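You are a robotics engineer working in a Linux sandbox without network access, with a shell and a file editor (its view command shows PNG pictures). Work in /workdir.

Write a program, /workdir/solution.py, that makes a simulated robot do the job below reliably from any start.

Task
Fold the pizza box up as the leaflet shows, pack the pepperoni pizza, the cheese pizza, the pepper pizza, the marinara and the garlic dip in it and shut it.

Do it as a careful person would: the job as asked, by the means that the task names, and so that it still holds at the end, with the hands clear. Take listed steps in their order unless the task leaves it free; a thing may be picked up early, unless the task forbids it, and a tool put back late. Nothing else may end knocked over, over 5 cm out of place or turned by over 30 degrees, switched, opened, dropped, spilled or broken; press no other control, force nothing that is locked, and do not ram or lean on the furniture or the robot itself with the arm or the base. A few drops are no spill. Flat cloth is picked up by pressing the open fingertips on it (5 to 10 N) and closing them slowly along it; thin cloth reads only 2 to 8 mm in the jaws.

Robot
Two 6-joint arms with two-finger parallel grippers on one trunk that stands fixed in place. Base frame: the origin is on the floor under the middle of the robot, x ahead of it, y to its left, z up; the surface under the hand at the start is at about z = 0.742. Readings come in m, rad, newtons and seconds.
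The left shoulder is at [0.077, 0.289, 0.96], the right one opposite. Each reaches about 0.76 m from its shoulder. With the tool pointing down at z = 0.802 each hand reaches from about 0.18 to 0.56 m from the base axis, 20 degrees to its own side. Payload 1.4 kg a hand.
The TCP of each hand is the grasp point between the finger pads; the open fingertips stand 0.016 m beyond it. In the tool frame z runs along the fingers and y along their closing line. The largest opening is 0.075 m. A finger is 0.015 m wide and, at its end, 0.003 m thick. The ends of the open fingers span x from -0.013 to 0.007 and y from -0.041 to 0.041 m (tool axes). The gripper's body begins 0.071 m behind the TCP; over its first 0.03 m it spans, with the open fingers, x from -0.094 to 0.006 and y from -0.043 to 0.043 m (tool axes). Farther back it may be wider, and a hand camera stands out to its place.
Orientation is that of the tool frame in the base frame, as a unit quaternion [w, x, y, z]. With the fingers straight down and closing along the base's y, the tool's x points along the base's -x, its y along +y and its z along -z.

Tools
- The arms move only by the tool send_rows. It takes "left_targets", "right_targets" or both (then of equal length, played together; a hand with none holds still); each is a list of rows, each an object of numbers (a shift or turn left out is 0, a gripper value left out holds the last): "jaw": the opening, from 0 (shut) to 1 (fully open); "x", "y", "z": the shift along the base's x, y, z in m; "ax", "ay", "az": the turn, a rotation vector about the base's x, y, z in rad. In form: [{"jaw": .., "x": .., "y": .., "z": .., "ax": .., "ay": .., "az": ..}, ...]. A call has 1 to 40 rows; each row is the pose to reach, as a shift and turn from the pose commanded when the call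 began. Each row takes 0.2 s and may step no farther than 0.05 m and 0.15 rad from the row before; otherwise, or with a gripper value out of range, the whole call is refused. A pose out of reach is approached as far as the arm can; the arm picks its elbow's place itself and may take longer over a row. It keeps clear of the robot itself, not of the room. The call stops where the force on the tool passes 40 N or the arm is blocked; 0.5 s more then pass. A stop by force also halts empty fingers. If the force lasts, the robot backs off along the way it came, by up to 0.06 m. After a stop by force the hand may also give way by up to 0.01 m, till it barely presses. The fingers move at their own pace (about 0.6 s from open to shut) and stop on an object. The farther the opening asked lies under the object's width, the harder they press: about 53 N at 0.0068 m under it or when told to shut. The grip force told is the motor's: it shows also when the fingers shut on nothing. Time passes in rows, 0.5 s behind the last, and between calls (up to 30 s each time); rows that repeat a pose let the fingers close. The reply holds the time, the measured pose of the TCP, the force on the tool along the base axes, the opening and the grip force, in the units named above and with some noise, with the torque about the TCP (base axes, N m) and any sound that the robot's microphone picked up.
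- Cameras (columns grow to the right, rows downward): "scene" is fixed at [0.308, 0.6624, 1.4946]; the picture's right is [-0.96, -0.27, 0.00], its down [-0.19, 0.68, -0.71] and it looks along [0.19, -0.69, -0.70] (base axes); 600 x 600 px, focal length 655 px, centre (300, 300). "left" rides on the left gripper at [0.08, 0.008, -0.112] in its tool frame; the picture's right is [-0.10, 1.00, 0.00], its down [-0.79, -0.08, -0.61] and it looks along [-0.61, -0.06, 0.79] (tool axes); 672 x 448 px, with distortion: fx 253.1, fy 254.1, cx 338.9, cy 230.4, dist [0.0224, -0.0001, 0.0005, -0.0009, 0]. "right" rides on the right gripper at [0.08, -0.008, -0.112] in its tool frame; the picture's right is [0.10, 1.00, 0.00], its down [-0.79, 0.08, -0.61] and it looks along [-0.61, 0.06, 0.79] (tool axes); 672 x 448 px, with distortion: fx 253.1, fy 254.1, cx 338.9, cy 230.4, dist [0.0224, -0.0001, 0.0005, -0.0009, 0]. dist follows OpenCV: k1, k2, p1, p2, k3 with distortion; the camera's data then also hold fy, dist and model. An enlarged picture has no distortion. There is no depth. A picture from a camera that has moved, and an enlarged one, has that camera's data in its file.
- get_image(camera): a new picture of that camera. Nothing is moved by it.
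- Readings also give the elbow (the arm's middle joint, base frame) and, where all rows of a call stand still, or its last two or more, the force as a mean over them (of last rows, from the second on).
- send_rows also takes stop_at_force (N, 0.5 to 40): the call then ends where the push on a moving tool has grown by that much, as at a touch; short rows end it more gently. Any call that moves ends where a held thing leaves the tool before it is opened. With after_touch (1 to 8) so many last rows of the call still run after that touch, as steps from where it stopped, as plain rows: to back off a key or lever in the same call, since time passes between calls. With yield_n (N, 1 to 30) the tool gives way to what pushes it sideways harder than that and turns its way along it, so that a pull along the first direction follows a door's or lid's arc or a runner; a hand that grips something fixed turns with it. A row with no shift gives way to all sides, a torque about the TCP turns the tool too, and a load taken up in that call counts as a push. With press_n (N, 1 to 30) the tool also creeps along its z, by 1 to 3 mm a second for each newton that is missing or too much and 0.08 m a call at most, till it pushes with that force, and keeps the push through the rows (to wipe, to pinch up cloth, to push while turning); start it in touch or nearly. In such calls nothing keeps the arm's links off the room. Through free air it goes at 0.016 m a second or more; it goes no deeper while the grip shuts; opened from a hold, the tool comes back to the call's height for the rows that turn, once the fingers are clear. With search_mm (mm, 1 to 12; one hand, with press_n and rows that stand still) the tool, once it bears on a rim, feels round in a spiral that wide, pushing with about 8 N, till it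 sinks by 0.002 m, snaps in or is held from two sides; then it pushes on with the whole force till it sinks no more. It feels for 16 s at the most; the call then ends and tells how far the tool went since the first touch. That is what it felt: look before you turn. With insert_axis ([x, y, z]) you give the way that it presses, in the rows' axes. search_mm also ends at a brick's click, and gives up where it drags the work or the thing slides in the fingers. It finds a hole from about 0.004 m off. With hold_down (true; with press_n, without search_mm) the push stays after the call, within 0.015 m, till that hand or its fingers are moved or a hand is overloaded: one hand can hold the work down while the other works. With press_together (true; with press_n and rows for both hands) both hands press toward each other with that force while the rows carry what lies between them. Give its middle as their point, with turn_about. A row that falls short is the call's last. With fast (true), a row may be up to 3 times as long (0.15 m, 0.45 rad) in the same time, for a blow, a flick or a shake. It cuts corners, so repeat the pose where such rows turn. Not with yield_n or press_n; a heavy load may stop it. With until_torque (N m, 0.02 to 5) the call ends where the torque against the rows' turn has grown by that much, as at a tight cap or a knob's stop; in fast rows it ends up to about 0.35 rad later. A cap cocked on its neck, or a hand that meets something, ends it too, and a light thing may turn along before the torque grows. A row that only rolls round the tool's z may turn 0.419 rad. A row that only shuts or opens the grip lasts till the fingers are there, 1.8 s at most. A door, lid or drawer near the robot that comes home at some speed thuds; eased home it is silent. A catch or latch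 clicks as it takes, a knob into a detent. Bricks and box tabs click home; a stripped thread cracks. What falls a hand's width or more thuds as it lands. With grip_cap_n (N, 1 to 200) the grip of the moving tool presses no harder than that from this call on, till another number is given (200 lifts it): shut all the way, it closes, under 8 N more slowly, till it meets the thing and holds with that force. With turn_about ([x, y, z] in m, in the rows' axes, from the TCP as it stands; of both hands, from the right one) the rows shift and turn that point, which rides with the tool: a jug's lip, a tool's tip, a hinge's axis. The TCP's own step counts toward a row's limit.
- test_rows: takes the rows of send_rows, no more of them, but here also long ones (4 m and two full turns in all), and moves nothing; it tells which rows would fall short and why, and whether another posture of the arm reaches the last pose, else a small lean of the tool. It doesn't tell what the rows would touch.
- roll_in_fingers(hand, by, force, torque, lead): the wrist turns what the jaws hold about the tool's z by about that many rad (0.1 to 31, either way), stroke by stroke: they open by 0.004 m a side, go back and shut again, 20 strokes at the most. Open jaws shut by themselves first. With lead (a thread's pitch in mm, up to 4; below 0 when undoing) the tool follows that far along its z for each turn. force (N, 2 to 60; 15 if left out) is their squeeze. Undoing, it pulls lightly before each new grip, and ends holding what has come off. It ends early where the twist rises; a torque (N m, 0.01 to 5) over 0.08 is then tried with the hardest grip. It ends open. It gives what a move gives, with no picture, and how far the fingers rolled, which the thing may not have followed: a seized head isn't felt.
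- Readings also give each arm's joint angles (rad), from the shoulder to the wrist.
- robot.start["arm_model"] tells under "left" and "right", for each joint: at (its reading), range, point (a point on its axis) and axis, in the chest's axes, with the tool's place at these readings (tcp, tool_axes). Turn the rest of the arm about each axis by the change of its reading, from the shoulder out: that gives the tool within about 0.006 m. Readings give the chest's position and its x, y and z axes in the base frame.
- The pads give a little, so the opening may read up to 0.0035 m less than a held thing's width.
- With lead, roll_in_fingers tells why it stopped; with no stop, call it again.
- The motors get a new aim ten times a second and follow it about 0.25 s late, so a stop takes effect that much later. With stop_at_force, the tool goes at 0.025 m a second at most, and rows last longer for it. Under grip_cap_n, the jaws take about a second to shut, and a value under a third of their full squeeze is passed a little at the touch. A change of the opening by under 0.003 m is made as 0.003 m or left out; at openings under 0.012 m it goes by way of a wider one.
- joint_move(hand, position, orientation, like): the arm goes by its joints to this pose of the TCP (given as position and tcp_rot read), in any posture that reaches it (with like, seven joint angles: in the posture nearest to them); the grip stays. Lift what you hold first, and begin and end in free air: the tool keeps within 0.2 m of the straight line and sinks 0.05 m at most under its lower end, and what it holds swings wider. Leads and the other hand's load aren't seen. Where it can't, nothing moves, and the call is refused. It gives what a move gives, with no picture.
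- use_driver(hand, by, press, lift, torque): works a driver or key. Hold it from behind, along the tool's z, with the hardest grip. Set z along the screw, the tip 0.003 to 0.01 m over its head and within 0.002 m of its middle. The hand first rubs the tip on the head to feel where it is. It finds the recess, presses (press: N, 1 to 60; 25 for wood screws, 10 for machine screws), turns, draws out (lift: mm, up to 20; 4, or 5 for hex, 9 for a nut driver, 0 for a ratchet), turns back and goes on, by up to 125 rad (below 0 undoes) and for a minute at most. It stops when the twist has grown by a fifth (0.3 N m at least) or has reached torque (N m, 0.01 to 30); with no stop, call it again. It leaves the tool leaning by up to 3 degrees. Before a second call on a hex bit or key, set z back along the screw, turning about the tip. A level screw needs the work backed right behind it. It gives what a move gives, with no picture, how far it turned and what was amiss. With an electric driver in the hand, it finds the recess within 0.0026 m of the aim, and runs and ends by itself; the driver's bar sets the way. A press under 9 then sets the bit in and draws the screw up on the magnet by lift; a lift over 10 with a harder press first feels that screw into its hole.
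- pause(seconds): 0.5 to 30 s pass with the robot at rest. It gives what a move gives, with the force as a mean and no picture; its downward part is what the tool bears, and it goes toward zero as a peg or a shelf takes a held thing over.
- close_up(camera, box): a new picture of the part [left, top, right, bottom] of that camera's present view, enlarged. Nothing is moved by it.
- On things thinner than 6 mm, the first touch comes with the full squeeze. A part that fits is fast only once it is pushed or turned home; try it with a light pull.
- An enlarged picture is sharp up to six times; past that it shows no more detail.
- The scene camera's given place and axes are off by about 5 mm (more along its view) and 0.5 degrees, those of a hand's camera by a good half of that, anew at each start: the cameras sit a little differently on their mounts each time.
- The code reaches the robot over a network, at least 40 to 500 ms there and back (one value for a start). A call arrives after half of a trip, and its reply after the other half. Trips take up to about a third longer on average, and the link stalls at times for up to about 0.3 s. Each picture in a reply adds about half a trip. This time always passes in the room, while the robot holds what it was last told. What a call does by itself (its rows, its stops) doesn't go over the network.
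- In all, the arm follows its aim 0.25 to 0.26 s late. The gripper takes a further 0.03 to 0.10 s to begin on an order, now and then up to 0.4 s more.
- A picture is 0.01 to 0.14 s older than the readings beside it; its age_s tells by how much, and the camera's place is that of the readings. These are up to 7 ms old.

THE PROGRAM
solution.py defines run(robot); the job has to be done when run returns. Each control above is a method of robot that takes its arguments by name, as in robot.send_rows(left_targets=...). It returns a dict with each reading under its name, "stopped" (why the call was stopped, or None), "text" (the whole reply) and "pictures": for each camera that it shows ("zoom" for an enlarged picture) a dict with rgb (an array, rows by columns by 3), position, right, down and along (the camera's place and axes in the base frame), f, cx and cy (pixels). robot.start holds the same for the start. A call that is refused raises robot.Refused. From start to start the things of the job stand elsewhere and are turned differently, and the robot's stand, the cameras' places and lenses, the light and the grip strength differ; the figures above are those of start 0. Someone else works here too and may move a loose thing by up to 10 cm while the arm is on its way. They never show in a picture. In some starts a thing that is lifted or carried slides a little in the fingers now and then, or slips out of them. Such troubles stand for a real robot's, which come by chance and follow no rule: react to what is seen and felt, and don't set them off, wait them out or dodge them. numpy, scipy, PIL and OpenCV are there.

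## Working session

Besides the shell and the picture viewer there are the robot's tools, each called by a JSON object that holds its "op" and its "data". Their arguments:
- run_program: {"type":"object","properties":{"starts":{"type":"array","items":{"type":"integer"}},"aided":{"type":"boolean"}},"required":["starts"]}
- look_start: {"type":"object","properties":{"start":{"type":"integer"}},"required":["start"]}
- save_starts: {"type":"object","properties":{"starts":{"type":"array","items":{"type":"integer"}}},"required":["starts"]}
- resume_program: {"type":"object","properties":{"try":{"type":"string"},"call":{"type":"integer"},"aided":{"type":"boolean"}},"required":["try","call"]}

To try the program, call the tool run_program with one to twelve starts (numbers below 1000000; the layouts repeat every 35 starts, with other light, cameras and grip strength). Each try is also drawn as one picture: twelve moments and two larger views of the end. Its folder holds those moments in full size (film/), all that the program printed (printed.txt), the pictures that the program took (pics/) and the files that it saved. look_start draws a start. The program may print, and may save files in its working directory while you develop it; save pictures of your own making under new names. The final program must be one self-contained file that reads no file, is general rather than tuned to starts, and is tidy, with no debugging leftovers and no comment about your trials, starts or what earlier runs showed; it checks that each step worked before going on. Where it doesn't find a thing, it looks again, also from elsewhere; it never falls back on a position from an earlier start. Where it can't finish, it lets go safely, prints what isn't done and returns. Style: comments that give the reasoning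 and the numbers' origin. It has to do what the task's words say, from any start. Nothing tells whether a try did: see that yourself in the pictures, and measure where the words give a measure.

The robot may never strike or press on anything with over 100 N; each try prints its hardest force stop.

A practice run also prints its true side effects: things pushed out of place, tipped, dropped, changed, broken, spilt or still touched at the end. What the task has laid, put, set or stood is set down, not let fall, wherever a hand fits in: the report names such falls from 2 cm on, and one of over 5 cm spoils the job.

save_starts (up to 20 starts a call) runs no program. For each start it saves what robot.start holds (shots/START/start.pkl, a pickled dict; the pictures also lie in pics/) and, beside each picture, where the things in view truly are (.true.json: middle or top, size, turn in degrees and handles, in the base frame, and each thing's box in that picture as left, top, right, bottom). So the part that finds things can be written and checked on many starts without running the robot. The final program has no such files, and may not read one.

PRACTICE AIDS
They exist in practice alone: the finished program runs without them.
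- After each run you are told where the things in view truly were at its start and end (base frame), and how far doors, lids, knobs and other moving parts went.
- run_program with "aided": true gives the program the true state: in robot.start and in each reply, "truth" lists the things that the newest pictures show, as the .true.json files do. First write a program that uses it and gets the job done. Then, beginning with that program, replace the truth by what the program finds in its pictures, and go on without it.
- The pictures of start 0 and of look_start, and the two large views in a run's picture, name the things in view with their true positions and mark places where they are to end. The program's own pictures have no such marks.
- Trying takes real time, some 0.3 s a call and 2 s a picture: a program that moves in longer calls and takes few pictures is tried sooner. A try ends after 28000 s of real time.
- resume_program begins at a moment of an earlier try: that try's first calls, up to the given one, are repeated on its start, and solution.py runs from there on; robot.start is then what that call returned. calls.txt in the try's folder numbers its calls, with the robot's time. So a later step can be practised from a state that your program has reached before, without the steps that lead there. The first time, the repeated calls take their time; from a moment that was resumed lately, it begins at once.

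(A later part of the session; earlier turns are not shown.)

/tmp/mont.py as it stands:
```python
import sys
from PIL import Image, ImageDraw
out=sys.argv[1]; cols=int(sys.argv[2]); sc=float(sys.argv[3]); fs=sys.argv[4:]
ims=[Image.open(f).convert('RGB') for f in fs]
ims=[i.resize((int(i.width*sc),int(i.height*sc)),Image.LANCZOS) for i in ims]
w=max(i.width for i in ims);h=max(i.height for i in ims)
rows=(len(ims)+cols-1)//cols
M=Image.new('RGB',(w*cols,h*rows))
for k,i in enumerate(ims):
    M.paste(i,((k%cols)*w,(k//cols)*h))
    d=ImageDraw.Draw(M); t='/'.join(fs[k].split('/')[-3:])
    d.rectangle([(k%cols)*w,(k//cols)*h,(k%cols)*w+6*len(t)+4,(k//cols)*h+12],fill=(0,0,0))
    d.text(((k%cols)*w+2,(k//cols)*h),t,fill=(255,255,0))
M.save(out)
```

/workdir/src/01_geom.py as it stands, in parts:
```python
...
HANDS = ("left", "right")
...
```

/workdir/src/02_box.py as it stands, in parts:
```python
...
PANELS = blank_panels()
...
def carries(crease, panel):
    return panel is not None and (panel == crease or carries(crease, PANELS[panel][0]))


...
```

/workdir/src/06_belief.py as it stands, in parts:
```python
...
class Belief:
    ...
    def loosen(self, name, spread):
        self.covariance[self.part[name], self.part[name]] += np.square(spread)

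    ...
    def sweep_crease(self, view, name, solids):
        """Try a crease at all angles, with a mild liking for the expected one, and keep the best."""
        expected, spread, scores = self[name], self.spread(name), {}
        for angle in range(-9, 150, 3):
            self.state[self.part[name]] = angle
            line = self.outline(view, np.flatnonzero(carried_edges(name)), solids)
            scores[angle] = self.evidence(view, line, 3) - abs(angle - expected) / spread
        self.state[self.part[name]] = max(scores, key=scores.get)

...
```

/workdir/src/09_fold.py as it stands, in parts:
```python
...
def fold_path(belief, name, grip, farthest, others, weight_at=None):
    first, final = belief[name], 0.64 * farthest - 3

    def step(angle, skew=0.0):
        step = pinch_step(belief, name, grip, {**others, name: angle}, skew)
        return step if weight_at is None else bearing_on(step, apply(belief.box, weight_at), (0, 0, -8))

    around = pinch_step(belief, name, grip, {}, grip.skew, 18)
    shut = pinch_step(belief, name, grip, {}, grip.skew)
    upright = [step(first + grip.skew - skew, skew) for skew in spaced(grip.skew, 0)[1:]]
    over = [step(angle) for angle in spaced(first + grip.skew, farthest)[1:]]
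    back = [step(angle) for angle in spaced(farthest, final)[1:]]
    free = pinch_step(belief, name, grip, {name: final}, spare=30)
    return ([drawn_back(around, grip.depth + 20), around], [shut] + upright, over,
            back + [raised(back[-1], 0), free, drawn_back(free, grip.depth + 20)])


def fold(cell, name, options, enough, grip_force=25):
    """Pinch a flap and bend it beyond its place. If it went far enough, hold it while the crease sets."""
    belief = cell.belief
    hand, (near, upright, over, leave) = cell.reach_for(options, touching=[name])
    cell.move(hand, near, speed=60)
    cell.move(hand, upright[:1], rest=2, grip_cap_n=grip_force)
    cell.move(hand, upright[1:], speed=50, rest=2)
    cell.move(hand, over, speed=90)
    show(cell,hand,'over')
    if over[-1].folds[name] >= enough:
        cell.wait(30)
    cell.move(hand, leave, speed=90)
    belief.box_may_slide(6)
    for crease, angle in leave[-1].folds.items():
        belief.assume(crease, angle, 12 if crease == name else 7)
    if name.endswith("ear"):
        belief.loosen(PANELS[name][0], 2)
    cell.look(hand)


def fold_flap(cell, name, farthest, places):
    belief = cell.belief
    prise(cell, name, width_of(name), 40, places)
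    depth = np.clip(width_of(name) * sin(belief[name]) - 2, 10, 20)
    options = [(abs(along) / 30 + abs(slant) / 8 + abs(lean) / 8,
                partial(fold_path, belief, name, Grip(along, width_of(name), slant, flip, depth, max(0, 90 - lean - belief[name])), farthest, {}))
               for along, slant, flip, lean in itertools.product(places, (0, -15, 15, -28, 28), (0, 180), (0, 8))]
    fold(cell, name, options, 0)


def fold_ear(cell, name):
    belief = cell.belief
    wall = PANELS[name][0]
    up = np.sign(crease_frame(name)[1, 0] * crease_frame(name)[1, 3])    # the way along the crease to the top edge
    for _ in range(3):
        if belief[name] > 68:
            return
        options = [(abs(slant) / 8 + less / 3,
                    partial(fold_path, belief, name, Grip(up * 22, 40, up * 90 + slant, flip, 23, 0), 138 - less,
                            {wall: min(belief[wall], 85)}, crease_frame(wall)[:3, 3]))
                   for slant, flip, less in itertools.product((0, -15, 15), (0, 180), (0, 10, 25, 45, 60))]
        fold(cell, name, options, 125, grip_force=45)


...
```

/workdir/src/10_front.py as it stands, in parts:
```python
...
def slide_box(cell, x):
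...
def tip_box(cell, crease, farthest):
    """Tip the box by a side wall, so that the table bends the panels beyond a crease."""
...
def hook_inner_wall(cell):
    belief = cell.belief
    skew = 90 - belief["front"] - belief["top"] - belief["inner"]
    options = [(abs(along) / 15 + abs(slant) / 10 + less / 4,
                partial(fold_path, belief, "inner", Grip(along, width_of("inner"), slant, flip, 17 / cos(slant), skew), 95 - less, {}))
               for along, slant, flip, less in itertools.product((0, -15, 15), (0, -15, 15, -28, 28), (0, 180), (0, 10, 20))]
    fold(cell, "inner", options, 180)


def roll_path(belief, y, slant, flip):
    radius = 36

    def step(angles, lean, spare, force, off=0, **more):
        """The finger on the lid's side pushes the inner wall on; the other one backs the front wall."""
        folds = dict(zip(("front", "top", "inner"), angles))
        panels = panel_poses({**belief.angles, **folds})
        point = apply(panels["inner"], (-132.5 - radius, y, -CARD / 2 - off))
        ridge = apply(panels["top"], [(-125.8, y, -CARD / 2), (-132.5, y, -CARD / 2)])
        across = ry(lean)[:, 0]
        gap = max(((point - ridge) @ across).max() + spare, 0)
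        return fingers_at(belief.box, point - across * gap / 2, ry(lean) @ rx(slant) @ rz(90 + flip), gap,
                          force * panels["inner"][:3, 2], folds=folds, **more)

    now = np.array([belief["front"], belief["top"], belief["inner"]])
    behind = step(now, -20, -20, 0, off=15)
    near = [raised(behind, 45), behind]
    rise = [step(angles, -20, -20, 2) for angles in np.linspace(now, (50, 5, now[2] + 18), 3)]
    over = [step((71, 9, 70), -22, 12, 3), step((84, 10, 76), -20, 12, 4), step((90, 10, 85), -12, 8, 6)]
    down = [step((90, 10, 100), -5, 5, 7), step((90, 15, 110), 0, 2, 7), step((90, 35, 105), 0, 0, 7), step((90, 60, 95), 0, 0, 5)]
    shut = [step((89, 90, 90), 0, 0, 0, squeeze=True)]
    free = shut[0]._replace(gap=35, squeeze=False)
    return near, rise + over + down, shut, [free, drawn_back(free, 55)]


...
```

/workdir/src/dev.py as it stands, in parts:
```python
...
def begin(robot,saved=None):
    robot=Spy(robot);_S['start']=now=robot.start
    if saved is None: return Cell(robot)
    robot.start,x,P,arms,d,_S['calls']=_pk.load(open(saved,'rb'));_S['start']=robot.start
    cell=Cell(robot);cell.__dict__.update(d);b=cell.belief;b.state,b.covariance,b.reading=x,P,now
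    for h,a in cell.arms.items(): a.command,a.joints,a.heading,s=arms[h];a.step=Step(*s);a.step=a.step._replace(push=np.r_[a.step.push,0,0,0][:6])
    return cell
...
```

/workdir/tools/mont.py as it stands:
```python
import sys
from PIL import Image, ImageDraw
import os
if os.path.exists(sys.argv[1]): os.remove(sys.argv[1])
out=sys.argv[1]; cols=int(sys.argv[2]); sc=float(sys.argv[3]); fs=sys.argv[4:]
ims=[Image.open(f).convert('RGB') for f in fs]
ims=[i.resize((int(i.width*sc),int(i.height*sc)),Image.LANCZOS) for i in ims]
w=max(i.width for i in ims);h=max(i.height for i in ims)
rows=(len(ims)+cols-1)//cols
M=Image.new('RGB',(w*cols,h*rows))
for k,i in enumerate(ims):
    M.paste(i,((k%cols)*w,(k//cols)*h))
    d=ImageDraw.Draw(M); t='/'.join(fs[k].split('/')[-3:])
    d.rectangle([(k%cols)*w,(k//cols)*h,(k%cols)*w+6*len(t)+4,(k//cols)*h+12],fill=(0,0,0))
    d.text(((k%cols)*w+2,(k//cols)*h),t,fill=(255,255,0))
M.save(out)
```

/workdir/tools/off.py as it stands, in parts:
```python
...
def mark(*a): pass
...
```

View /workdir/v/m.png

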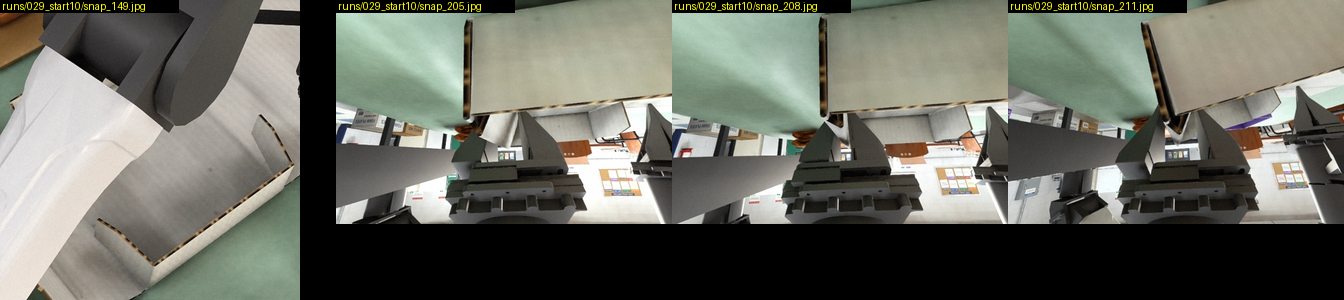

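```bash
cd /workdir && for r in 019 021 023; do echo == $r; grep -o "T .*\|^#[0-9]* [a-z]*\|^MARK.*" runs/${r}_start10/log.txt | cut -c1-110 | head -48 | paste -sd' ' | fold -w 4000; done; for r in 017 018 024 025; do echo == $r; grep -o "T .*\|^#[0-9]* [a-z0-9]*\|^MARK.*" runs/${r}_start10/log.txt | cut -c1-80 | head -40 | paste -sd' '; done
```

```text
== 019
T box=(381 -158 737 y-4 t0) T box=(381 -158 737 y-4 t0) T box=(381 -158 737 y-4 t0) T box=(381 -158 737 y-4 t0) T box=(381 -158 737 y-4 t0) T box=(381 -158 737 y-4 t0) T box=(381 -158 737 y-4 t0) MARK survey call 15 t 36.60 T box=(381 -158 737 y-4 t0) #19 caught T box=(381 -156 737 y-4 t0) #20 lifted T L=47 box=(381 -159 737 y-4 t0) T L=20 box=(381 -163 737 y-3 t0) T L=20 box=(381 -163 737 y-3 t0) #27 upright T L=78 box=(380 -170 737 y-3 t0) #28 over T L=136 box=(383 -162 737 y-3 t0) T L=81 box=(383 -164 737 y-3 t0) T box=(383 -164 737 y-3 t0) #35 caught T box=(383 -163 737 y-3 t0) #36 lifted T R=20 box=(384 -157 737 y-4 t0) T R=18 box=(383 -155 737 y-4 t0) T R=18 box=(383 -155 737 y-4 t0) #43 upright T R=75 box=(384 -149 738 y-4 t1) #44 over T R=135 box=(385 -152 737 y-4 t0) T L=81 R=81 box=(384 -153 737 y-4 t0) MARK sides call 48 t 163.50
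== 021
T L=81 lfe=73 R=80 rfe=61 box=(385 -155 737 y-6 t0) #85 over T L=80 R=81 rfe=137 box=(384 -156 737 y-6 t0) T L=80 lfe=73 R=80 rfe=82 box=(384 -156 737 y-6 t0) T R=80 rfe=82 box=(384 -156 737 y-6 t0) #94 over T R=81 rbe=128 box=(383 -157 737 y-5 t0) T L=80 R=80 rbe=76 rfe=82 box=(383 -157 737 y-5 t0) T L=80 R=80 rbe=76 box=(383 -157 737 y-5 t0) #103 over T L=81 lbe=77 box=(382 -156 737 y-6 t0) T L=80 lbe=37 R=80 rbe=76 box=(383 -156 737 y-6 t0) T L=80 lbe=37 lfe=73 rbe=76 box=(383 -156 737 y-6 t0) #111 over T lbe=136 box=(381 -155 737 y-7 t0) T L=79 lbe=81 lfe=73 R=80 rbe=76 box=(381 -152 737 y-7 t0) MARK ears call 115 t 426.30 T L=79 lbe=81 lfe=73 rbe=76 box=(381 -152 737 y-7 t0) #121 tipped T front=56 L=77 lfe=79 top=3 box=(342 -152 807 y-8 t60) T box=(342 -152 807 y-7 t60) T front=25 L=78 lbe=81 lfe=76 rbe=76 box=(378 -155 737 y-7 t0) MARK tip call 125 t 452.60 T front=25 L=78 lbe=81 lfe=76 R=80 rbe=76 rfe=81 top=0 box=(378 -155 737 y-7 t0) #129 near #131 risen T front=26 inner=52 lfe=75 top=6 box=(422 -158 751 y-6 t7) #133 over T front=41 inner=74 top=10 box=(429 -158 739 y-6 t2) #135 step T front=32 inner=61 lbe=80 rbe=75 top=5 box=(464 -163 737 y-8 t0) #136 step T front=18 inner=37 top=0 box=(483 -166 737 y-8 t0) #137 step T front=14 inner=34 #139 step T front=12 inner=33 #140 step T box=(485 -166 737 y-8 t0) #141 step #143 step T front=9 inner=31 box=(484 -166 737 y-8 t0) #144 step T front=8 inner=30 box=(482 -166 737 y-8 t0) #146 step T front=4 inner=28 box=(478 -164 737 y-6 t0) #147 step T front=0 inner=26 box=(472 -162 737 y-5 t0)
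== 023
T front=25 lbe=81 R=80 rbe=76 rfe=81 box=(378 -155 737 y-7 t0) T front=25 lbe=81 R=80 rbe=76 rfe=81 box=(410 -156 737 y-4 t0) MARK slid call 133 t 468.80 T front=25 lfe=76 R=80 rbe=76 rfe=81 box=(410 -156 737 y-4 t0) #138 near #139 risen T front=83 inner=6 L=76 lfe=88 R=78 rfe=88 top=7 #141 step T front=92 inner=7 lfe=98 rfe=100 top=9 #142 step T front=94 inner=8 lfe=104 rfe=108 top=10 #143 step T front=96 inner=11 L=74 lfe=116 R=77 rfe=125 top=23 box=(411 -155 737 y-4 t0) #145 step T inner=12 L=73 rfe=127 top=28 #146 step T lfe=115 R=76 rfe=125 top=44 #147 step T lfe=116 top=46 T lfe=117 #149 step T inner=11 L=74 lfe=116 rfe=120 top=48 #150 step T inner=10 L=75 lfe=117 rfe=118 top=51 #151 step T front=95 lfe=116 rfe=116 top=52 #153 shut T inner=6 L=76 lfe=113 rfe=112 top=51 MARK shut call 155 t 500.20 T front=88 inner=0 lfe=93 rfe=93 top=33 box=(413 -153 737 y-5 t0) MARK roll call 158 t 503.60
== 017
T front=0.3 L=73 lfe=-0.6 R=0.7 rbe=0.2 rfe=0.6 box=(396 -174 737 y-2 t0) T front=0.3 L=73 lfe=-0.6 R=0.7 rbe=0.2 rfe=0.6 box=(396 -174 737 y-2 t0) #85 left T front=0 L=95 lfe=24 box=(403 -176 737 y-4 t0) #87 free T L=80 lfe=8.6 T L=80 lfe=8.6 R=0.7 rbe=0.2 rfe=0.6 box=(403 -176 737 y-4 t0) T L=80 lfe=8.6 R=0.7 rbe=0.2 rfe=0.6 box=(403 -176 737 y-4 t0) #91 left T lbe=-0.6 lfe=8.3 #93 free T box=(403 -187 737 y-6 t0) T L=80 lbe=-0.6 lfe=8.3 R=0.7 rbe=0.2 rfe=0.6 box=(403 -187 737 y-6 t0) T L=80 lbe=-0.6 lfe=8.3 R=0.7 rbe=0.2 rfe=0.6 box=(403 -187 737 y-6 t0) #97 left T L=68 R=0.8 rfe=0 box=(387 -178 737 y1 t0) #100 free T L=68 lfe=8.3 R=0.8 rbe=0.2 box=(387 -178 737 y1 t0) T L=68 lfe=8.3 R=0.8 rbe=0.2 box=(387 -178 737 y1 t0) MARK ears call 103 t 270.00
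== 018

== 024
T L=81 box=(384 -153 737 y-4 t0) #53 over T L=137 lbe=-3 lfe=-3 R=80 #55 held T lbe=-4 lfe=-4 T L=82 lbe=0 lfe=0 box=(384 -155 737 y-4 t0) T L=82 box=(384 -155 737 y-4 t0) #62 over T L=137 box=(387 -154 737 y-4 t0) #67 held T lbe=-3 lfe=-3 T L=82 lbe=0 lfe=0 box=(387 -156 737 y-4 t0)
== 025
T L=81 box=(384 -153 737 y-4 t0) #53 over T L=141 lbe=-6 lfe=-6 R=80 box=(386 -153 739 y-4 t1) #54 held T L=144 lbe=-18 lfe=-18 box=(385 -153 738 y-4 t1) T L=86 lbe=-7 lfe=-6 R=80 box=(384 -154 737 y-4 t0) T L=86 lbe=-7 lfe=-6 box=(384 -154 737 y-4 t0) #61 over T L=146 lbe=-17 lfe=-17 box=(393 -153 739 y-5 t1) #62 held T L=153 lbe=-49 lfe=-49 box=(392 -152 740 y-4 t2) T L=92 lbe=-27 lfe=-26 R=80 box=(389 -154 737 y-4 t0) T R=80 box=(389 -154 737 y-4 t0) #69 over T R=144 rbe=-11 rfe=-11 box=(397 -149 744 y-3 t5) #70 held T R=151 rbe=-39 rfe=-38 box=(396 -150 742 y-4 t3) T L=92 R=90 rbe=-20 rfe=-20 box=(391 -151 737 y-4 t0)
```

```bash
cd /workdir && tail -22 runs/025_start10/solution.py; ls runs/025_start10; cat runs/025_start10/log.txt | cut -c1-170; tail -12 runs/021_start10/solution.py; tail -8 runs/023_start10/solution.py
```

```text
    return cell
def zoomtip(cell,h,box=(270,140,410,233)):
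    im=cell.robot.close_up(camera=h,box=list(box))['pictures']['zoom']['rgb'];cv2.imwrite(f"snap_{_S['calls']:03}.jpg",np.asarray(im)[...,::-1])
def brief(a):
    if isinstance(a,dict): return '{'+' '.join(f'{_sh(k)}:{brief(v)}' for k,v in a.items())+'}'
    if isinstance(a,(tuple,list)): return '('+' '.join(map(brief,a))+')'
    if isinstance(a,np.ndarray): return brief(list(a[:3,3] if a.ndim>1 else a))
    return f'{a:.0f}' if isinstance(a,(float,np.floating)) else str(a)[:30]
def guarded(f):
    def run(robot):
        try: f(robot)
        except Exception:
            import traceback;note(traceback.format_exc()[-700:])
    return run
@guarded
def run(robot):
    cell=begin(robot,'/workdir/m.pkl');b=cell.belief
    for name,far,t in(('left',146,30),('left',155,30),('right',155,30)):
        options=[(0,partial(fold_path,b,name,Grip(0,WALL,sl,flip,20,0),far,{})) for flip in(0,180) for sl in(0,15,-15)]
        h,(near,up,over,leave)=cell.reach_for(options,[name,'base'])
        cell.move(h,near);cell.move(h,up,rest=2,grip_cap_n=50);cell.move(h,over,speed=90);show(cell,h,'over');cell.wait(t);show(cell,h,'held')
        cell.move(h,leave,speed=90);b.box_may_slide(5);b.assume(name,85,10);cell.look(h)
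calls.txt
film
film.png
fit_050_right.jpg
fit_056_right.jpg
fit_058_right.jpg
fit_064_right.jpg
fit_066_right.jpg
fit_072_right.jpg
log.txt
pics
printed.txt
solution.py
chose right 0.0 fold_path (left (0 50 0 0 20 0) 146 {})
  look 050_right q=0.89 E [ 383.9 -149.1  736.5   -3.7] L=80 R=79 T L=81 box=(384 -153 737 y-4 t0)
#53 over r tip [ 1.5 67.4 22.9] err [1.5 0.4 6.4] F [ 0.2 -0.7  6.2] gap 2.7/53 T L=141 lbe=-6 lfe=-6 R=80 box=(386 -153 739 y-4 t1)
#54 held r tip [ 1.  67.  20.4] err [ 1.  -0.1  3.9] F [ 0.5 -0.3  2.6] gap 2.2/53 T L=144 lbe=-18 lfe=-18 box=(385 -153 738 y-4 t1)
  look 056_right q=0.87 E [ 384.7 -149.7  736.5   -3.6] L=85 R=79 T L=86 lbe=-7 lfe=-6 R=80 box=(384 -154 737 y-4 t0)
chose right 0.2 fold_path (left (0 50 -15 0 20 0) 155 {})
  look 058_right q=0.81 E [ 385.1 -149.8  736.6   -3.7] L=85 R=79 T L=86 lbe=-7 lfe=-6 box=(384 -154 737 y-4 t0)
#61 over r tip [ 9.  66.6 21.7] err [3.9 2.5 9. ] F [-2.9 -0.4  7.5] gap 4.3/53 T L=146 lbe=-17 lfe=-17 box=(393 -153 739 y-5 t1)
#62 held r tip [ 7.6 64.9 18.6] err [2.5 0.8 5.8] F [0.4 0.6 3.1] gap 2.1/53 T L=153 lbe=-49 lfe=-49 box=(392 -152 740 y-4 t2)
  look 064_right q=0.84 E [ 388.8 -150.1  736.6   -3.6] L=102 R=79 T L=92 lbe=-27 lfe=-26 R=80 box=(389 -154 737 y-4 t0)
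chose right 17.9 fold_path (right (0 50 15 180 20 0) 155 {})
  look 066_right q=0.63 E [ 389.1 -150.   736.5   -3.9] L=102 R=80 T R=80 box=(389 -154 737 y-4 t0)
#69 over r tip [  9.1 -62.4  30.4] err [ 3.9  1.8 17.6] F [-2.  -2.2  7.6] gap 3.4/53 T R=144 rbe=-11 rfe=-11 box=(397 -149 744 y-3 t5)
#70 held r tip [  8.1 -62.1  22.4] err [3.  2.  9.7] F [-0.3 -0.6  2.5] gap 2.2/52 T R=151 rbe=-39 rfe=-38 box=(396 -150 742 y-4 t3)
  look 072_right q=0.59 E [ 391.9 -137.4  736.7   -3.4] L=102 R=77 T L=92 R=90 rbe=-20 rfe=-20 box=(391 -151 737 y-4 t0)
        try: f(robot)
        except Exception:
            import traceback;note(traceback.format_exc()[-700:])
    return run
@guarded
def run(robot):
    cell=begin(robot,'/workdir/m.pkl');b=cell.belief
    b.assume('right front ear',61,3)
    for n in('right front ear','right back ear','left back ear'): fold_ear(cell,n)
    mark(cell,'ears')
    tip_box(cell,'front',70);mark(cell,'tip')
    roll_front(cell);mark(cell,'roll')
        except Exception:
            import traceback;note(traceback.format_exc()[-700:])
    return run
@guarded
def run(robot):
    cell=begin(robot,'/workdir/m.pkl');b=cell.belief
    b.assume('front',25,3)
    slide_box(cell,420);mark(cell,'slid');roll_front(cell);mark(cell,'roll')
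```

```bash
cd /workdir
python3 - <<'E'
s=open('src/09_fold.py').read()
s=s.replace("def fold_flap(cell, name, farthest, places):","def fold_flap(cell, name, farthest, places, others):")
s=s.replace("90 - lean - belief[name])), farthest, {}))","90 - lean - belief[name])), farthest, others))")
s=s.replace("12 if crease == name else 7","10 if carries(name, crease) else 3")
s=s.replace('''    if name.endswith("ear"):
        belief.loosen(PANELS[name][0], 2)
''','')
s=s.replace("{wall: min(belief[wall], 85)}","{wall: 88}")
s=s.replace("first, final = belief[name], 0.64 * farthest - 3","first, final = belief[name], 0.6 * farthest")
open('src/09_fold.py','w').write(s)
s=open('src/06_belief.py').read()
s=s.replace("range(-9, 150, 3)","range(-39, 150, 3)")
open('src/06_belief.py','w').write(s)
s=open('src/10_front.py').read()
s=s.replace('''    fold(cell, "inner", options, 180)
''','''    fold(cell, "inner", options, 180)
''').replace("95 - less, {}))",'95 - less, {"front": belief["front"]}))')
s=s.replace('''step((84, 10, 76), -20, 12, 4), step((90, 10, 85), -12, 8, 6)]
    down = [step((90, 10, 100), -5, 5, 7), step((90, 15, 110), 0, 2, 7), step((90, 35, 105), 0, 0, 7), step((90, 60, 95), 0, 0, 5)]''','''step((82, 10, 78), -20, 12, 4), step((85, 12, 88), -12, 8, 6)]
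    down = [step((86, 16, 98), -5, 5, 7), step((87, 23, 105), 0, 2, 7), step((88, 37, 105), 0, 0, 7), step((88, 60, 97), 0, 0, 5)]''')
open('src/10_front.py','w').write(s)
E
cat > exp.py <<'E'
@guarded
def run(robot):
    cell=begin(robot,'/workdir/m.pkl');b=cell.belief
    for side in HANDS: fold_flap(cell,side,155,(0,-25,25,-50,50),{side+' front ear':-22,side+' back ear':-22})
    mark(cell,'sides')
    for n in('left front ear','right front ear','right back ear','left back ear'): fold_ear(cell,n)
    mark(cell,'ears')
    tip_box(cell,'front',70);mark(cell,'tip')
    slide_box(cell,420);mark(cell,'slid')
    hook_inner_wall(cell);mark(cell,'hook')
E
cp runs/019_start10/mark_survey.pkl m.pkl; ./dry; ./mk
```

```text
chose right 0.1 prise_path (left 50 40 0 0 0)
  > room 21(J3@0) trunk 56@0 other 254@0 card 27@7 clutter 4@1 /11
chose right 1.0 fold_path (left (0 50 0 0 15 62) 155 {left front ear:-22 left back ear:-22})
  > room 18(J3@0) trunk 54@0 other 227@0 card 5@1 clutter 5@1 /21
chose right 15.6 prise_path (right 50 40 0 0 180)
  > room 26(J3@7) trunk 73@8 other 358@10 card 27@7 clutter -11@1 /11
chose right 16.7 fold_path (right (0 50 15 180 15 62) 155 {right front ear:-22 right back ear:-22})
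  > room 10(J4@12) trunk 59@11 other 288@12 card 2@12 clutter -10@1 /21
chose right 11.3 fold_path (left front ear (22 40 90 0 23 0) 128 {left:88} (0 92 0))
  > room 32(J3@6) trunk 17@1 other 257@10 card 2@12 clutter 48@6 /20
chose right 16.8 fold_path (right front ear (-22 40 -90 180 23 0) 93 {right:88} (0 -92 0))
  > room 10(J6@10) trunk 16@3 other 372@16 card 4@13 clutter 30@7 /17
chose right 0.0 fold_path (right front ear (-22 40 -90 0 23 0) 138 {right:88} (0 -92 0))
  > room 31(J6@3) trunk 27@3 other 330@16 card 12@9 clutter 51@9 /17
chose right 3.3 fold_path (right back ear (22 40 90 180 23 0) 128 {right:88} (0 -92 0))
  > room 12(J6@12) trunk 75@18 other 360@19 card 16@12 clutter 37@3 /20
chose right 21.9 fold_path (left back ear (-22 40 -105 0 23 0) 78 {left:88} (0 92 0))
  > room 9(J6@9) trunk 69@9 other 292@15 card 20@12 clutter 49@1 /16
chose right 2.7 fold_path (left back ear (-22 40 -75 180 23 0) 138 {left:88} (0 92 0))
  > room 11(J6@0) trunk 69@5 other 309@10 card 4@10 clutter 56@10 /18
chose left 7.4 tip_path (left (35 50 -15 0 28 0) front 60)
  > room 10(J3@0) trunk 8@7 other 140@7 card 10@1 clutter 47@1 /15
chose right 0.2 slide_path (right (-35 50 0 180 25 0) (420 -157 738))
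  > room 23(J3@6) trunk 81@4 other 421@0 card 5@2 clutter 36@1 /7
chose right 17.2 fold_path (inner (0 47 0 0 17 65) 95 {front:25})
  > room 20(J4@10) trunk 29@1 other 298@16 card 1@2 clutter 70@10 /17
```

{"op": "resume_program", "data": {"try": "019_start10", "call": 15, "aided": true}}

```text
start 10: the program ran to its end; ended at 331 s after 80 calls; force stops 0; side effects: pz box left side is still touched; pz box left back ear is still touched; picture: runs/030_start10/film.png
truly, at the start (base frame, m): pizza box middle [0.381, -0.158, 0.737], turned -94.0 degrees; pepperoni pizza middle [0.582, 0.08, 0.753], turned -96.0 degrees; pizza box inside top [0.383, -0.158, 0.738], turned -94.0 degrees; cheese pizza middle [0.509, 0.088, 0.753], turned -94.0 degrees; pepper pizza middle [0.435, 0.096, 0.753], turned -97.0 degrees; marinara middle [0.368, 0.144, 0.754], turned -96.0 degrees; garlic dip middle [0.359, 0.065, 0.754], turned -96.0 degrees; orange t-shirt middle [0.399, 0.347, 0.762], its own corners (two of the hem, then the upper outer ends) [[0.416, 0.289, 0.741], [0.373, 0.32, 0.737], [0.434, 0.352, 0.736], [0.254, 0.362, 0.742]], the middle of its top edge [0.366, 0.391, 0.737], 20% lying open; pizza box left front ear middle [0.286, -0.036, 0.737], turned to -0.0 degrees (shut 90.0, open 0.0); pizza box wall top middle [0.252, -0.15, 0.737], turned to -0.0 degrees (shut 90.0, open 0.0); pizza box front wall middle [0.28, -0.152, 0.737], turned to -0.0 degrees (shut 90.0, open 0.0); pizza box inner wall middle [0.225, -0.148, 0.737], turned to 0.0 degrees (shut 90.0, open 0.0); wooden serving board middle [0.468, 0.093, 0.739], turned -96.0 degrees; pizza box left side middle [0.388, -0.042, 0.737], turned to 0.0 degrees (shut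 90.0, open 0.0); pizza box right front ear middle [0.271, -0.268, 0.737], turned to -0.0 degrees (shut 90.0, open 0.0); yo-yo middle [0.592, 0.209, 0.751], turned -96.0 degrees
truly, at the end (base frame, m): pizza box middle [0.379, -0.167, 0.737], turned -116.0 degrees; pepperoni pizza middle [0.582, 0.08, 0.753], turned -96.0 degrees; pizza box inside top [0.381, -0.167, 0.738], turned -116.0 degrees; cheese pizza middle [0.509, 0.088, 0.753], turned -94.0 degrees; pepper pizza middle [0.435, 0.096, 0.753], turned -97.0 degrees; marinara middle [0.368, 0.144, 0.754], turned -96.0 degrees; garlic dip middle [0.359, 0.065, 0.754], turned -96.0 degrees; pizza box left back ear middle [0.51, -0.127, 0.761], turned to -0.4 degrees (shut 90.0, open 0.0); pizza box left side middle [0.419, -0.083, 0.761], turned to 86.4 degrees (shut 90.0, open 0.0); pizza box back wall middle [0.47, -0.211, 0.737], turned to 0.0 degrees (shut 90.0, open 0.0); pizza box left lid wing middle [0.605, -0.159, 0.737], turned to 0.2 degrees (shut 90.0, open 0.0); pizza box left front ear middle [0.334, -0.073, 0.763], turned to 74.5 degrees (shut 90.0, open 0.0); pizza box lid middle [0.557, -0.252, 0.737], turned to -0.0 degrees (shut 90.0, open 0.0); orange t-shirt middle [0.399, 0.347, 0.762], its own corners (two of the hem, then the upper outer ends) [[0.416, 0.289, 0.741], [0.373, 0.32, 0.737], [0.434, 0.352, 0.736], [0.254, 0.362, 0.742]], the middle of its top edge [0.366, 0.391, 0.737], 20% lying open; pizza box right back ear middle [0.427, -0.298, 0.761], turned to -10.9 degrees (shut 90.0, open 0.0); pizza box right side middle [0.339, -0.25, 0.761], turned to 87.5 degrees (shut 90.0, open 0.0)
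truly, parts that move: pizza box left front ear turns from 90 (shut) to 0 (open) degrees: -0 at the start, -21.6 to 126.3 on the way, 74.5 at the end; pizza box wall top turns from 90 (shut) to 0 (open) degrees: -0 at the start, -0 to 2 on the way, 1.3 at the end; pizza box front wall turns from 90 (shut) to 0 (open) degrees: -0 at the start, -2.6 to 5.8 on the way, 0.8 at the end; pizza box inner wall turns from 90 (shut) to 0 (open) degrees: 0 at the start, 0 to 0.1 on the way, 0.1 at the end; pizza box left side turns from 90 (shut) to 0 (open) degrees: 0 at the start, 0 to 145.5 on the way, 86.4 at the end; pizza box right front ear turns from 90 (shut) to 0 (open) degrees: -0 at the start, -24.3 to 90 on the way, 35.2 at the end; pizza box right side turns from 90 (shut) to 0 (open) degrees: 0 at the start, 0 to 146.6 on the way, 87.5 at the end; pizza box right back ear turns from 90 (shut) to 0 (open) degrees: 0 at the start, -24.7 to 0.1 on the way, -10.9 at the end
```

```bash
cd /workdir && N=90 ./last
```

```text
runs/030_start10
chose right 0.1 prise_path (left 50 40 0 0 0)
  look 017_right q=0.98 E [ 380.5 -154.5  737.1   -3.6]  T box=(381 -158 737 y-4 t0)
#19 caught r tip [  1.  109.9  -2.4] err [ 1.   4.9 -1.1] F [ 1.4  2.  22.7] gap 60.1/14 T box=(381 -156 737 y-4 t0)
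#20 lifted r tip [-3.4 91.6  7.2] err [ -3.4  -3.9 -13.1] F [ 2.   3.9 21.1] gap 27.1/0 T L=20 box=(382 -161 737 y-3 t0)
  look 022_right q=0.97 E [ 382.3 -159.6  737.1   -3.2] L=22 T L=20 box=(382 -163 737 y-3 t0)
chose right 1.0 fold_path (left (0 50 0 0 16 60) 155 {lfe:-22 lbe:-22})
  look 024_right q=0.97 E [ 382.  -159.4  737.    -3. ] L=21 T L=20 box=(382 -163 737 y-3 t0)
#28 over r tip [-0.5 64.  23.7] err [-0.5  2.6  9.6] F [-2.1  0.5  4.2] gap 5.6/27 T L=142 lbe=-10 lfe=-10 box=(383 -163 737 y-3 t0)
  look 031_right q=0.98 E [ 383.7 -160.5  737.1   -3.6] L=98 T L=87 lbe=-10 lfe=-9 box=(383 -163 737 y-3 t0)
chose right 23.2 prise_path (right 50 40 0 0 180)
  look 033_right q=0.75 E [ 383.6 -159.4  737.1   -3.6] L=98 T box=(383 -163 737 y-3 t0)
#35 caught r tip [   2.5 -111.    -1.9] err [ 2.5 -5.9 -0.6] F [-0.4 -1.4 23.6] gap 61.3/13 T box=(382 -164 737 y-3 t0)
#36 lifted r tip [  3.7 -99.4  15.7] err [ 3.7 -3.9 -4.6] F [ 1.3 -5.1 20.2] gap 49.6/6 T L=86 R=46 box=(383 -160 737 y-4 t0)
  look 038_right q=0.98 E [ 383.7 -154.1  737.    -3.7] L=98 R=23 T R=21 box=(383 -157 737 y-4 t0)
chose right 16.3 fold_path (right (0 50 15 180 17 59) 155 {rfe:-22 rbe:-22})
  look 040_right q=0.69 E [ 383.7 -154.2  737.    -4. ] L=98 R=21 T R=21 box=(383 -157 737 y-4 t0)
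#44 over r tip [  7.9 -61.   24.1] err [ 3.5  0.5 10.1] F [-0.7 -0.3  2.9] gap 5.4/27 T R=141 rbe=-10 rfe=-9 box=(383 -154 737 y-4 t0)
  look 047_right q=0.60 E [ 381.7 -141.5  737.1   -3.9] L=98 R=73 T L=86 R=88 rbe=-11 rfe=-11 box=(380 -157 737 y-4 t0)
MARK sides call 48 t 169.40
chose right 11.3 fold_path (left front ear (22 40 90 0 23 0) 128 {L:88} (0 92 0))
  look 050_right q=0.46 E [ 381.1 -140.7  737.    -3.9] L=98 R=73 T L=86 lbe=-10 lfe=-9 R=88 rfe=-11 box=(380 -157 737 y-4 t0)
#54 over r tip [-49.2  53.3  22.7] err [-0.3 -7.5 -3.2] F [ 1.4 -0.7  6.9] gap 2.2/53 T L=89 lfe=126 R=87 box=(382 -148 737 y-3 t0)
  look 057_right q=0.62 E [ 382.1 -144.5  737.5   -3.2] L=98 lfe=77? R=73 T L=87 lbe=-10 lfe=75 R=87 rfe=-11 box=(381 -148 737 y-3 t0)
chose right 19.1 fold_path (right front ear (-22 40 -90 180 23 0) 93 {R:88} (0 -92 0))
  look 059_right q=0.64 E [ 381.4 -144.4  737.7   -3.3] L=98 lfe=75 R=73 T lfe=75 R=87 rfe=-11 box=(381 -148 737 y-3 t0)
#63 over r tip [-78.2 -53.6  22.4] err [-6.7 -1.2 -3.7] F [1.4 0.2 4.7] gap 2.2/44 T R=89 rfe=90 box=(379 -154 737 y-6 t0)
  look 065_right q=0.48 E [ 381.7 -141.5  738.5   -7.2] L=98 lfe=75 R=73 rfe=36 T lfe=75 R=87 rbe=-11 rfe=44 box=(379 -155 737 y-5 t0)
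chose right 22.0 fold_path (right front ear (-22 40 -90 180 23 0) 78 {R:88} (0 -92 0))
  look 067_right q=0.46 E [ 381.2 -139.3  738.8   -6.6] L=98 lfe=75 R=73 rfe=36 T lfe=75 R=87 rfe=44 box=(379 -155 737 y-5 t0)
#71 over r tip [-105.1  -51.8   26. ] err [-23.3   1.5  -0.1] F [ 0.6 -0.7  7.3] gap 2.2/53 T front=-3 R=93 rfe=62 box=(377 -166 738 y-19 t1)
  look 073_right q=0.65 E [ 365.8 -139.   738.8   -4.8] L=98 lfe=75 R=73 rfe=47? T front=0 lfe=75 R=88 rbe=-11 rfe=44 box=(365 -143 737 y-5 t0)
chose right 20.8 fold_path (right front ear (-22 40 -90 180 23 0) 93 {R:88} (0 -92 0))
  look 075_right q=0.67 E [ 365.3 -138.9  738.8   -4.7] L=98 lfe=75 R=73 rfe=47? T lfe=75 R=88 rbe=-11 rfe=44 box=(365 -143 737 y-5 t0)
#79 over r tip [-90.1 -46.7  26.7] err [-18.6   5.7   0.5] F [ 0.  -2.   8.7] gap 2.4/53 T R=93 rfe=67 box=(376 -168 737 y-27 t0)
  look 081_right q=0.10 E [ 365.3 -138.9  738.8   -4.7] L=98 lfe=75 R=73 rfe=56? T lfe=75 R=88 rbe=-11 rfe=35 box=(375 -169 737 y-26 t0)
chose right 1.0 fold_path (right back ear (22 40 90 180 23 0) 138 {R:88} (0 -92 0))
  look 083_right q=0.18 E [ 365.3 -138.9  738.8   -4.7] L=98 lfe=75 R=73 rfe=56? T lbe=-10 R=88 rbe=-11 box=(375 -169 737 y-26 t0)
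#87 over r tip [ 32.9 -64.5  10.8] err [-10.8   1.1 -14.9] F [ 1.7  1.  -0.3] gap 0.0/28 
  look 090_right q=0.26 E [ 365.3 -138.9  738.8   -4.7] L=98 lfe=75 R=73 rbe=83? rfe=56? T L=87 lbe=-10 lfe=75 R=88 rbe=-11 box=(375 -169 737 y-26 t0)
chose right 20.8 fold_path (left back ear (-22 40 -90 0 23 0) 78 {L:88} (0 92 0))
  look 092_right q=0.58 E [ 342.6 -138.2  738.7  -25.6] L=98 lfe=75 R=73 rbe=83? rfe=56? T L=87 lbe=-10 lfe=75 box=(375 -169 737 y-26 t0)
 run
    try: f(robot)
         ~^^^^^^^
  File "solution.py", line 1401, in run
    for n in('left front ear','right front ear','right back ear','left back ear'): fold_ear(cell,n)
                                                                                   ~~~~~~~~^^^^^^^^
  File "solution.py", line 1192, in fold_ear
    fold(cell, name, options, 125, grip_force=45)
    ~~~~^^^^^^^^^^^^^^^^^^^^^^^^^^^^^^^^^^^^^^^^^
  File "solution.py", line 1160, in fold
    cell.move(hand, over, speed=90)
    ~~~~~~~~~^^^^^^^^^^^^^^^^^^^^^^
  File "solution.py", line 922, in move
    raise Trouble(f"a path is out of the {hand} arm's reach")
<run_path>.Trouble: a path is out of the right arm's reach

0
```

```bash
cd /workdir && python3 tools/mont.py v/m.png 2 1 runs/030_start10/fit_031_right.jpg runs/030_start10/fit_047_right.jpg runs/030_start10/fit_050_right.jpg runs/030_start10/fit_057_right.jpg; ls runs/030_start10/pics | head
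```

```text
023_right.json
023_right.png
030_right.json
030_right.png
033_right.json
033_right.png
043_right.json
043_right.png
046_right.json
046_right.png
```

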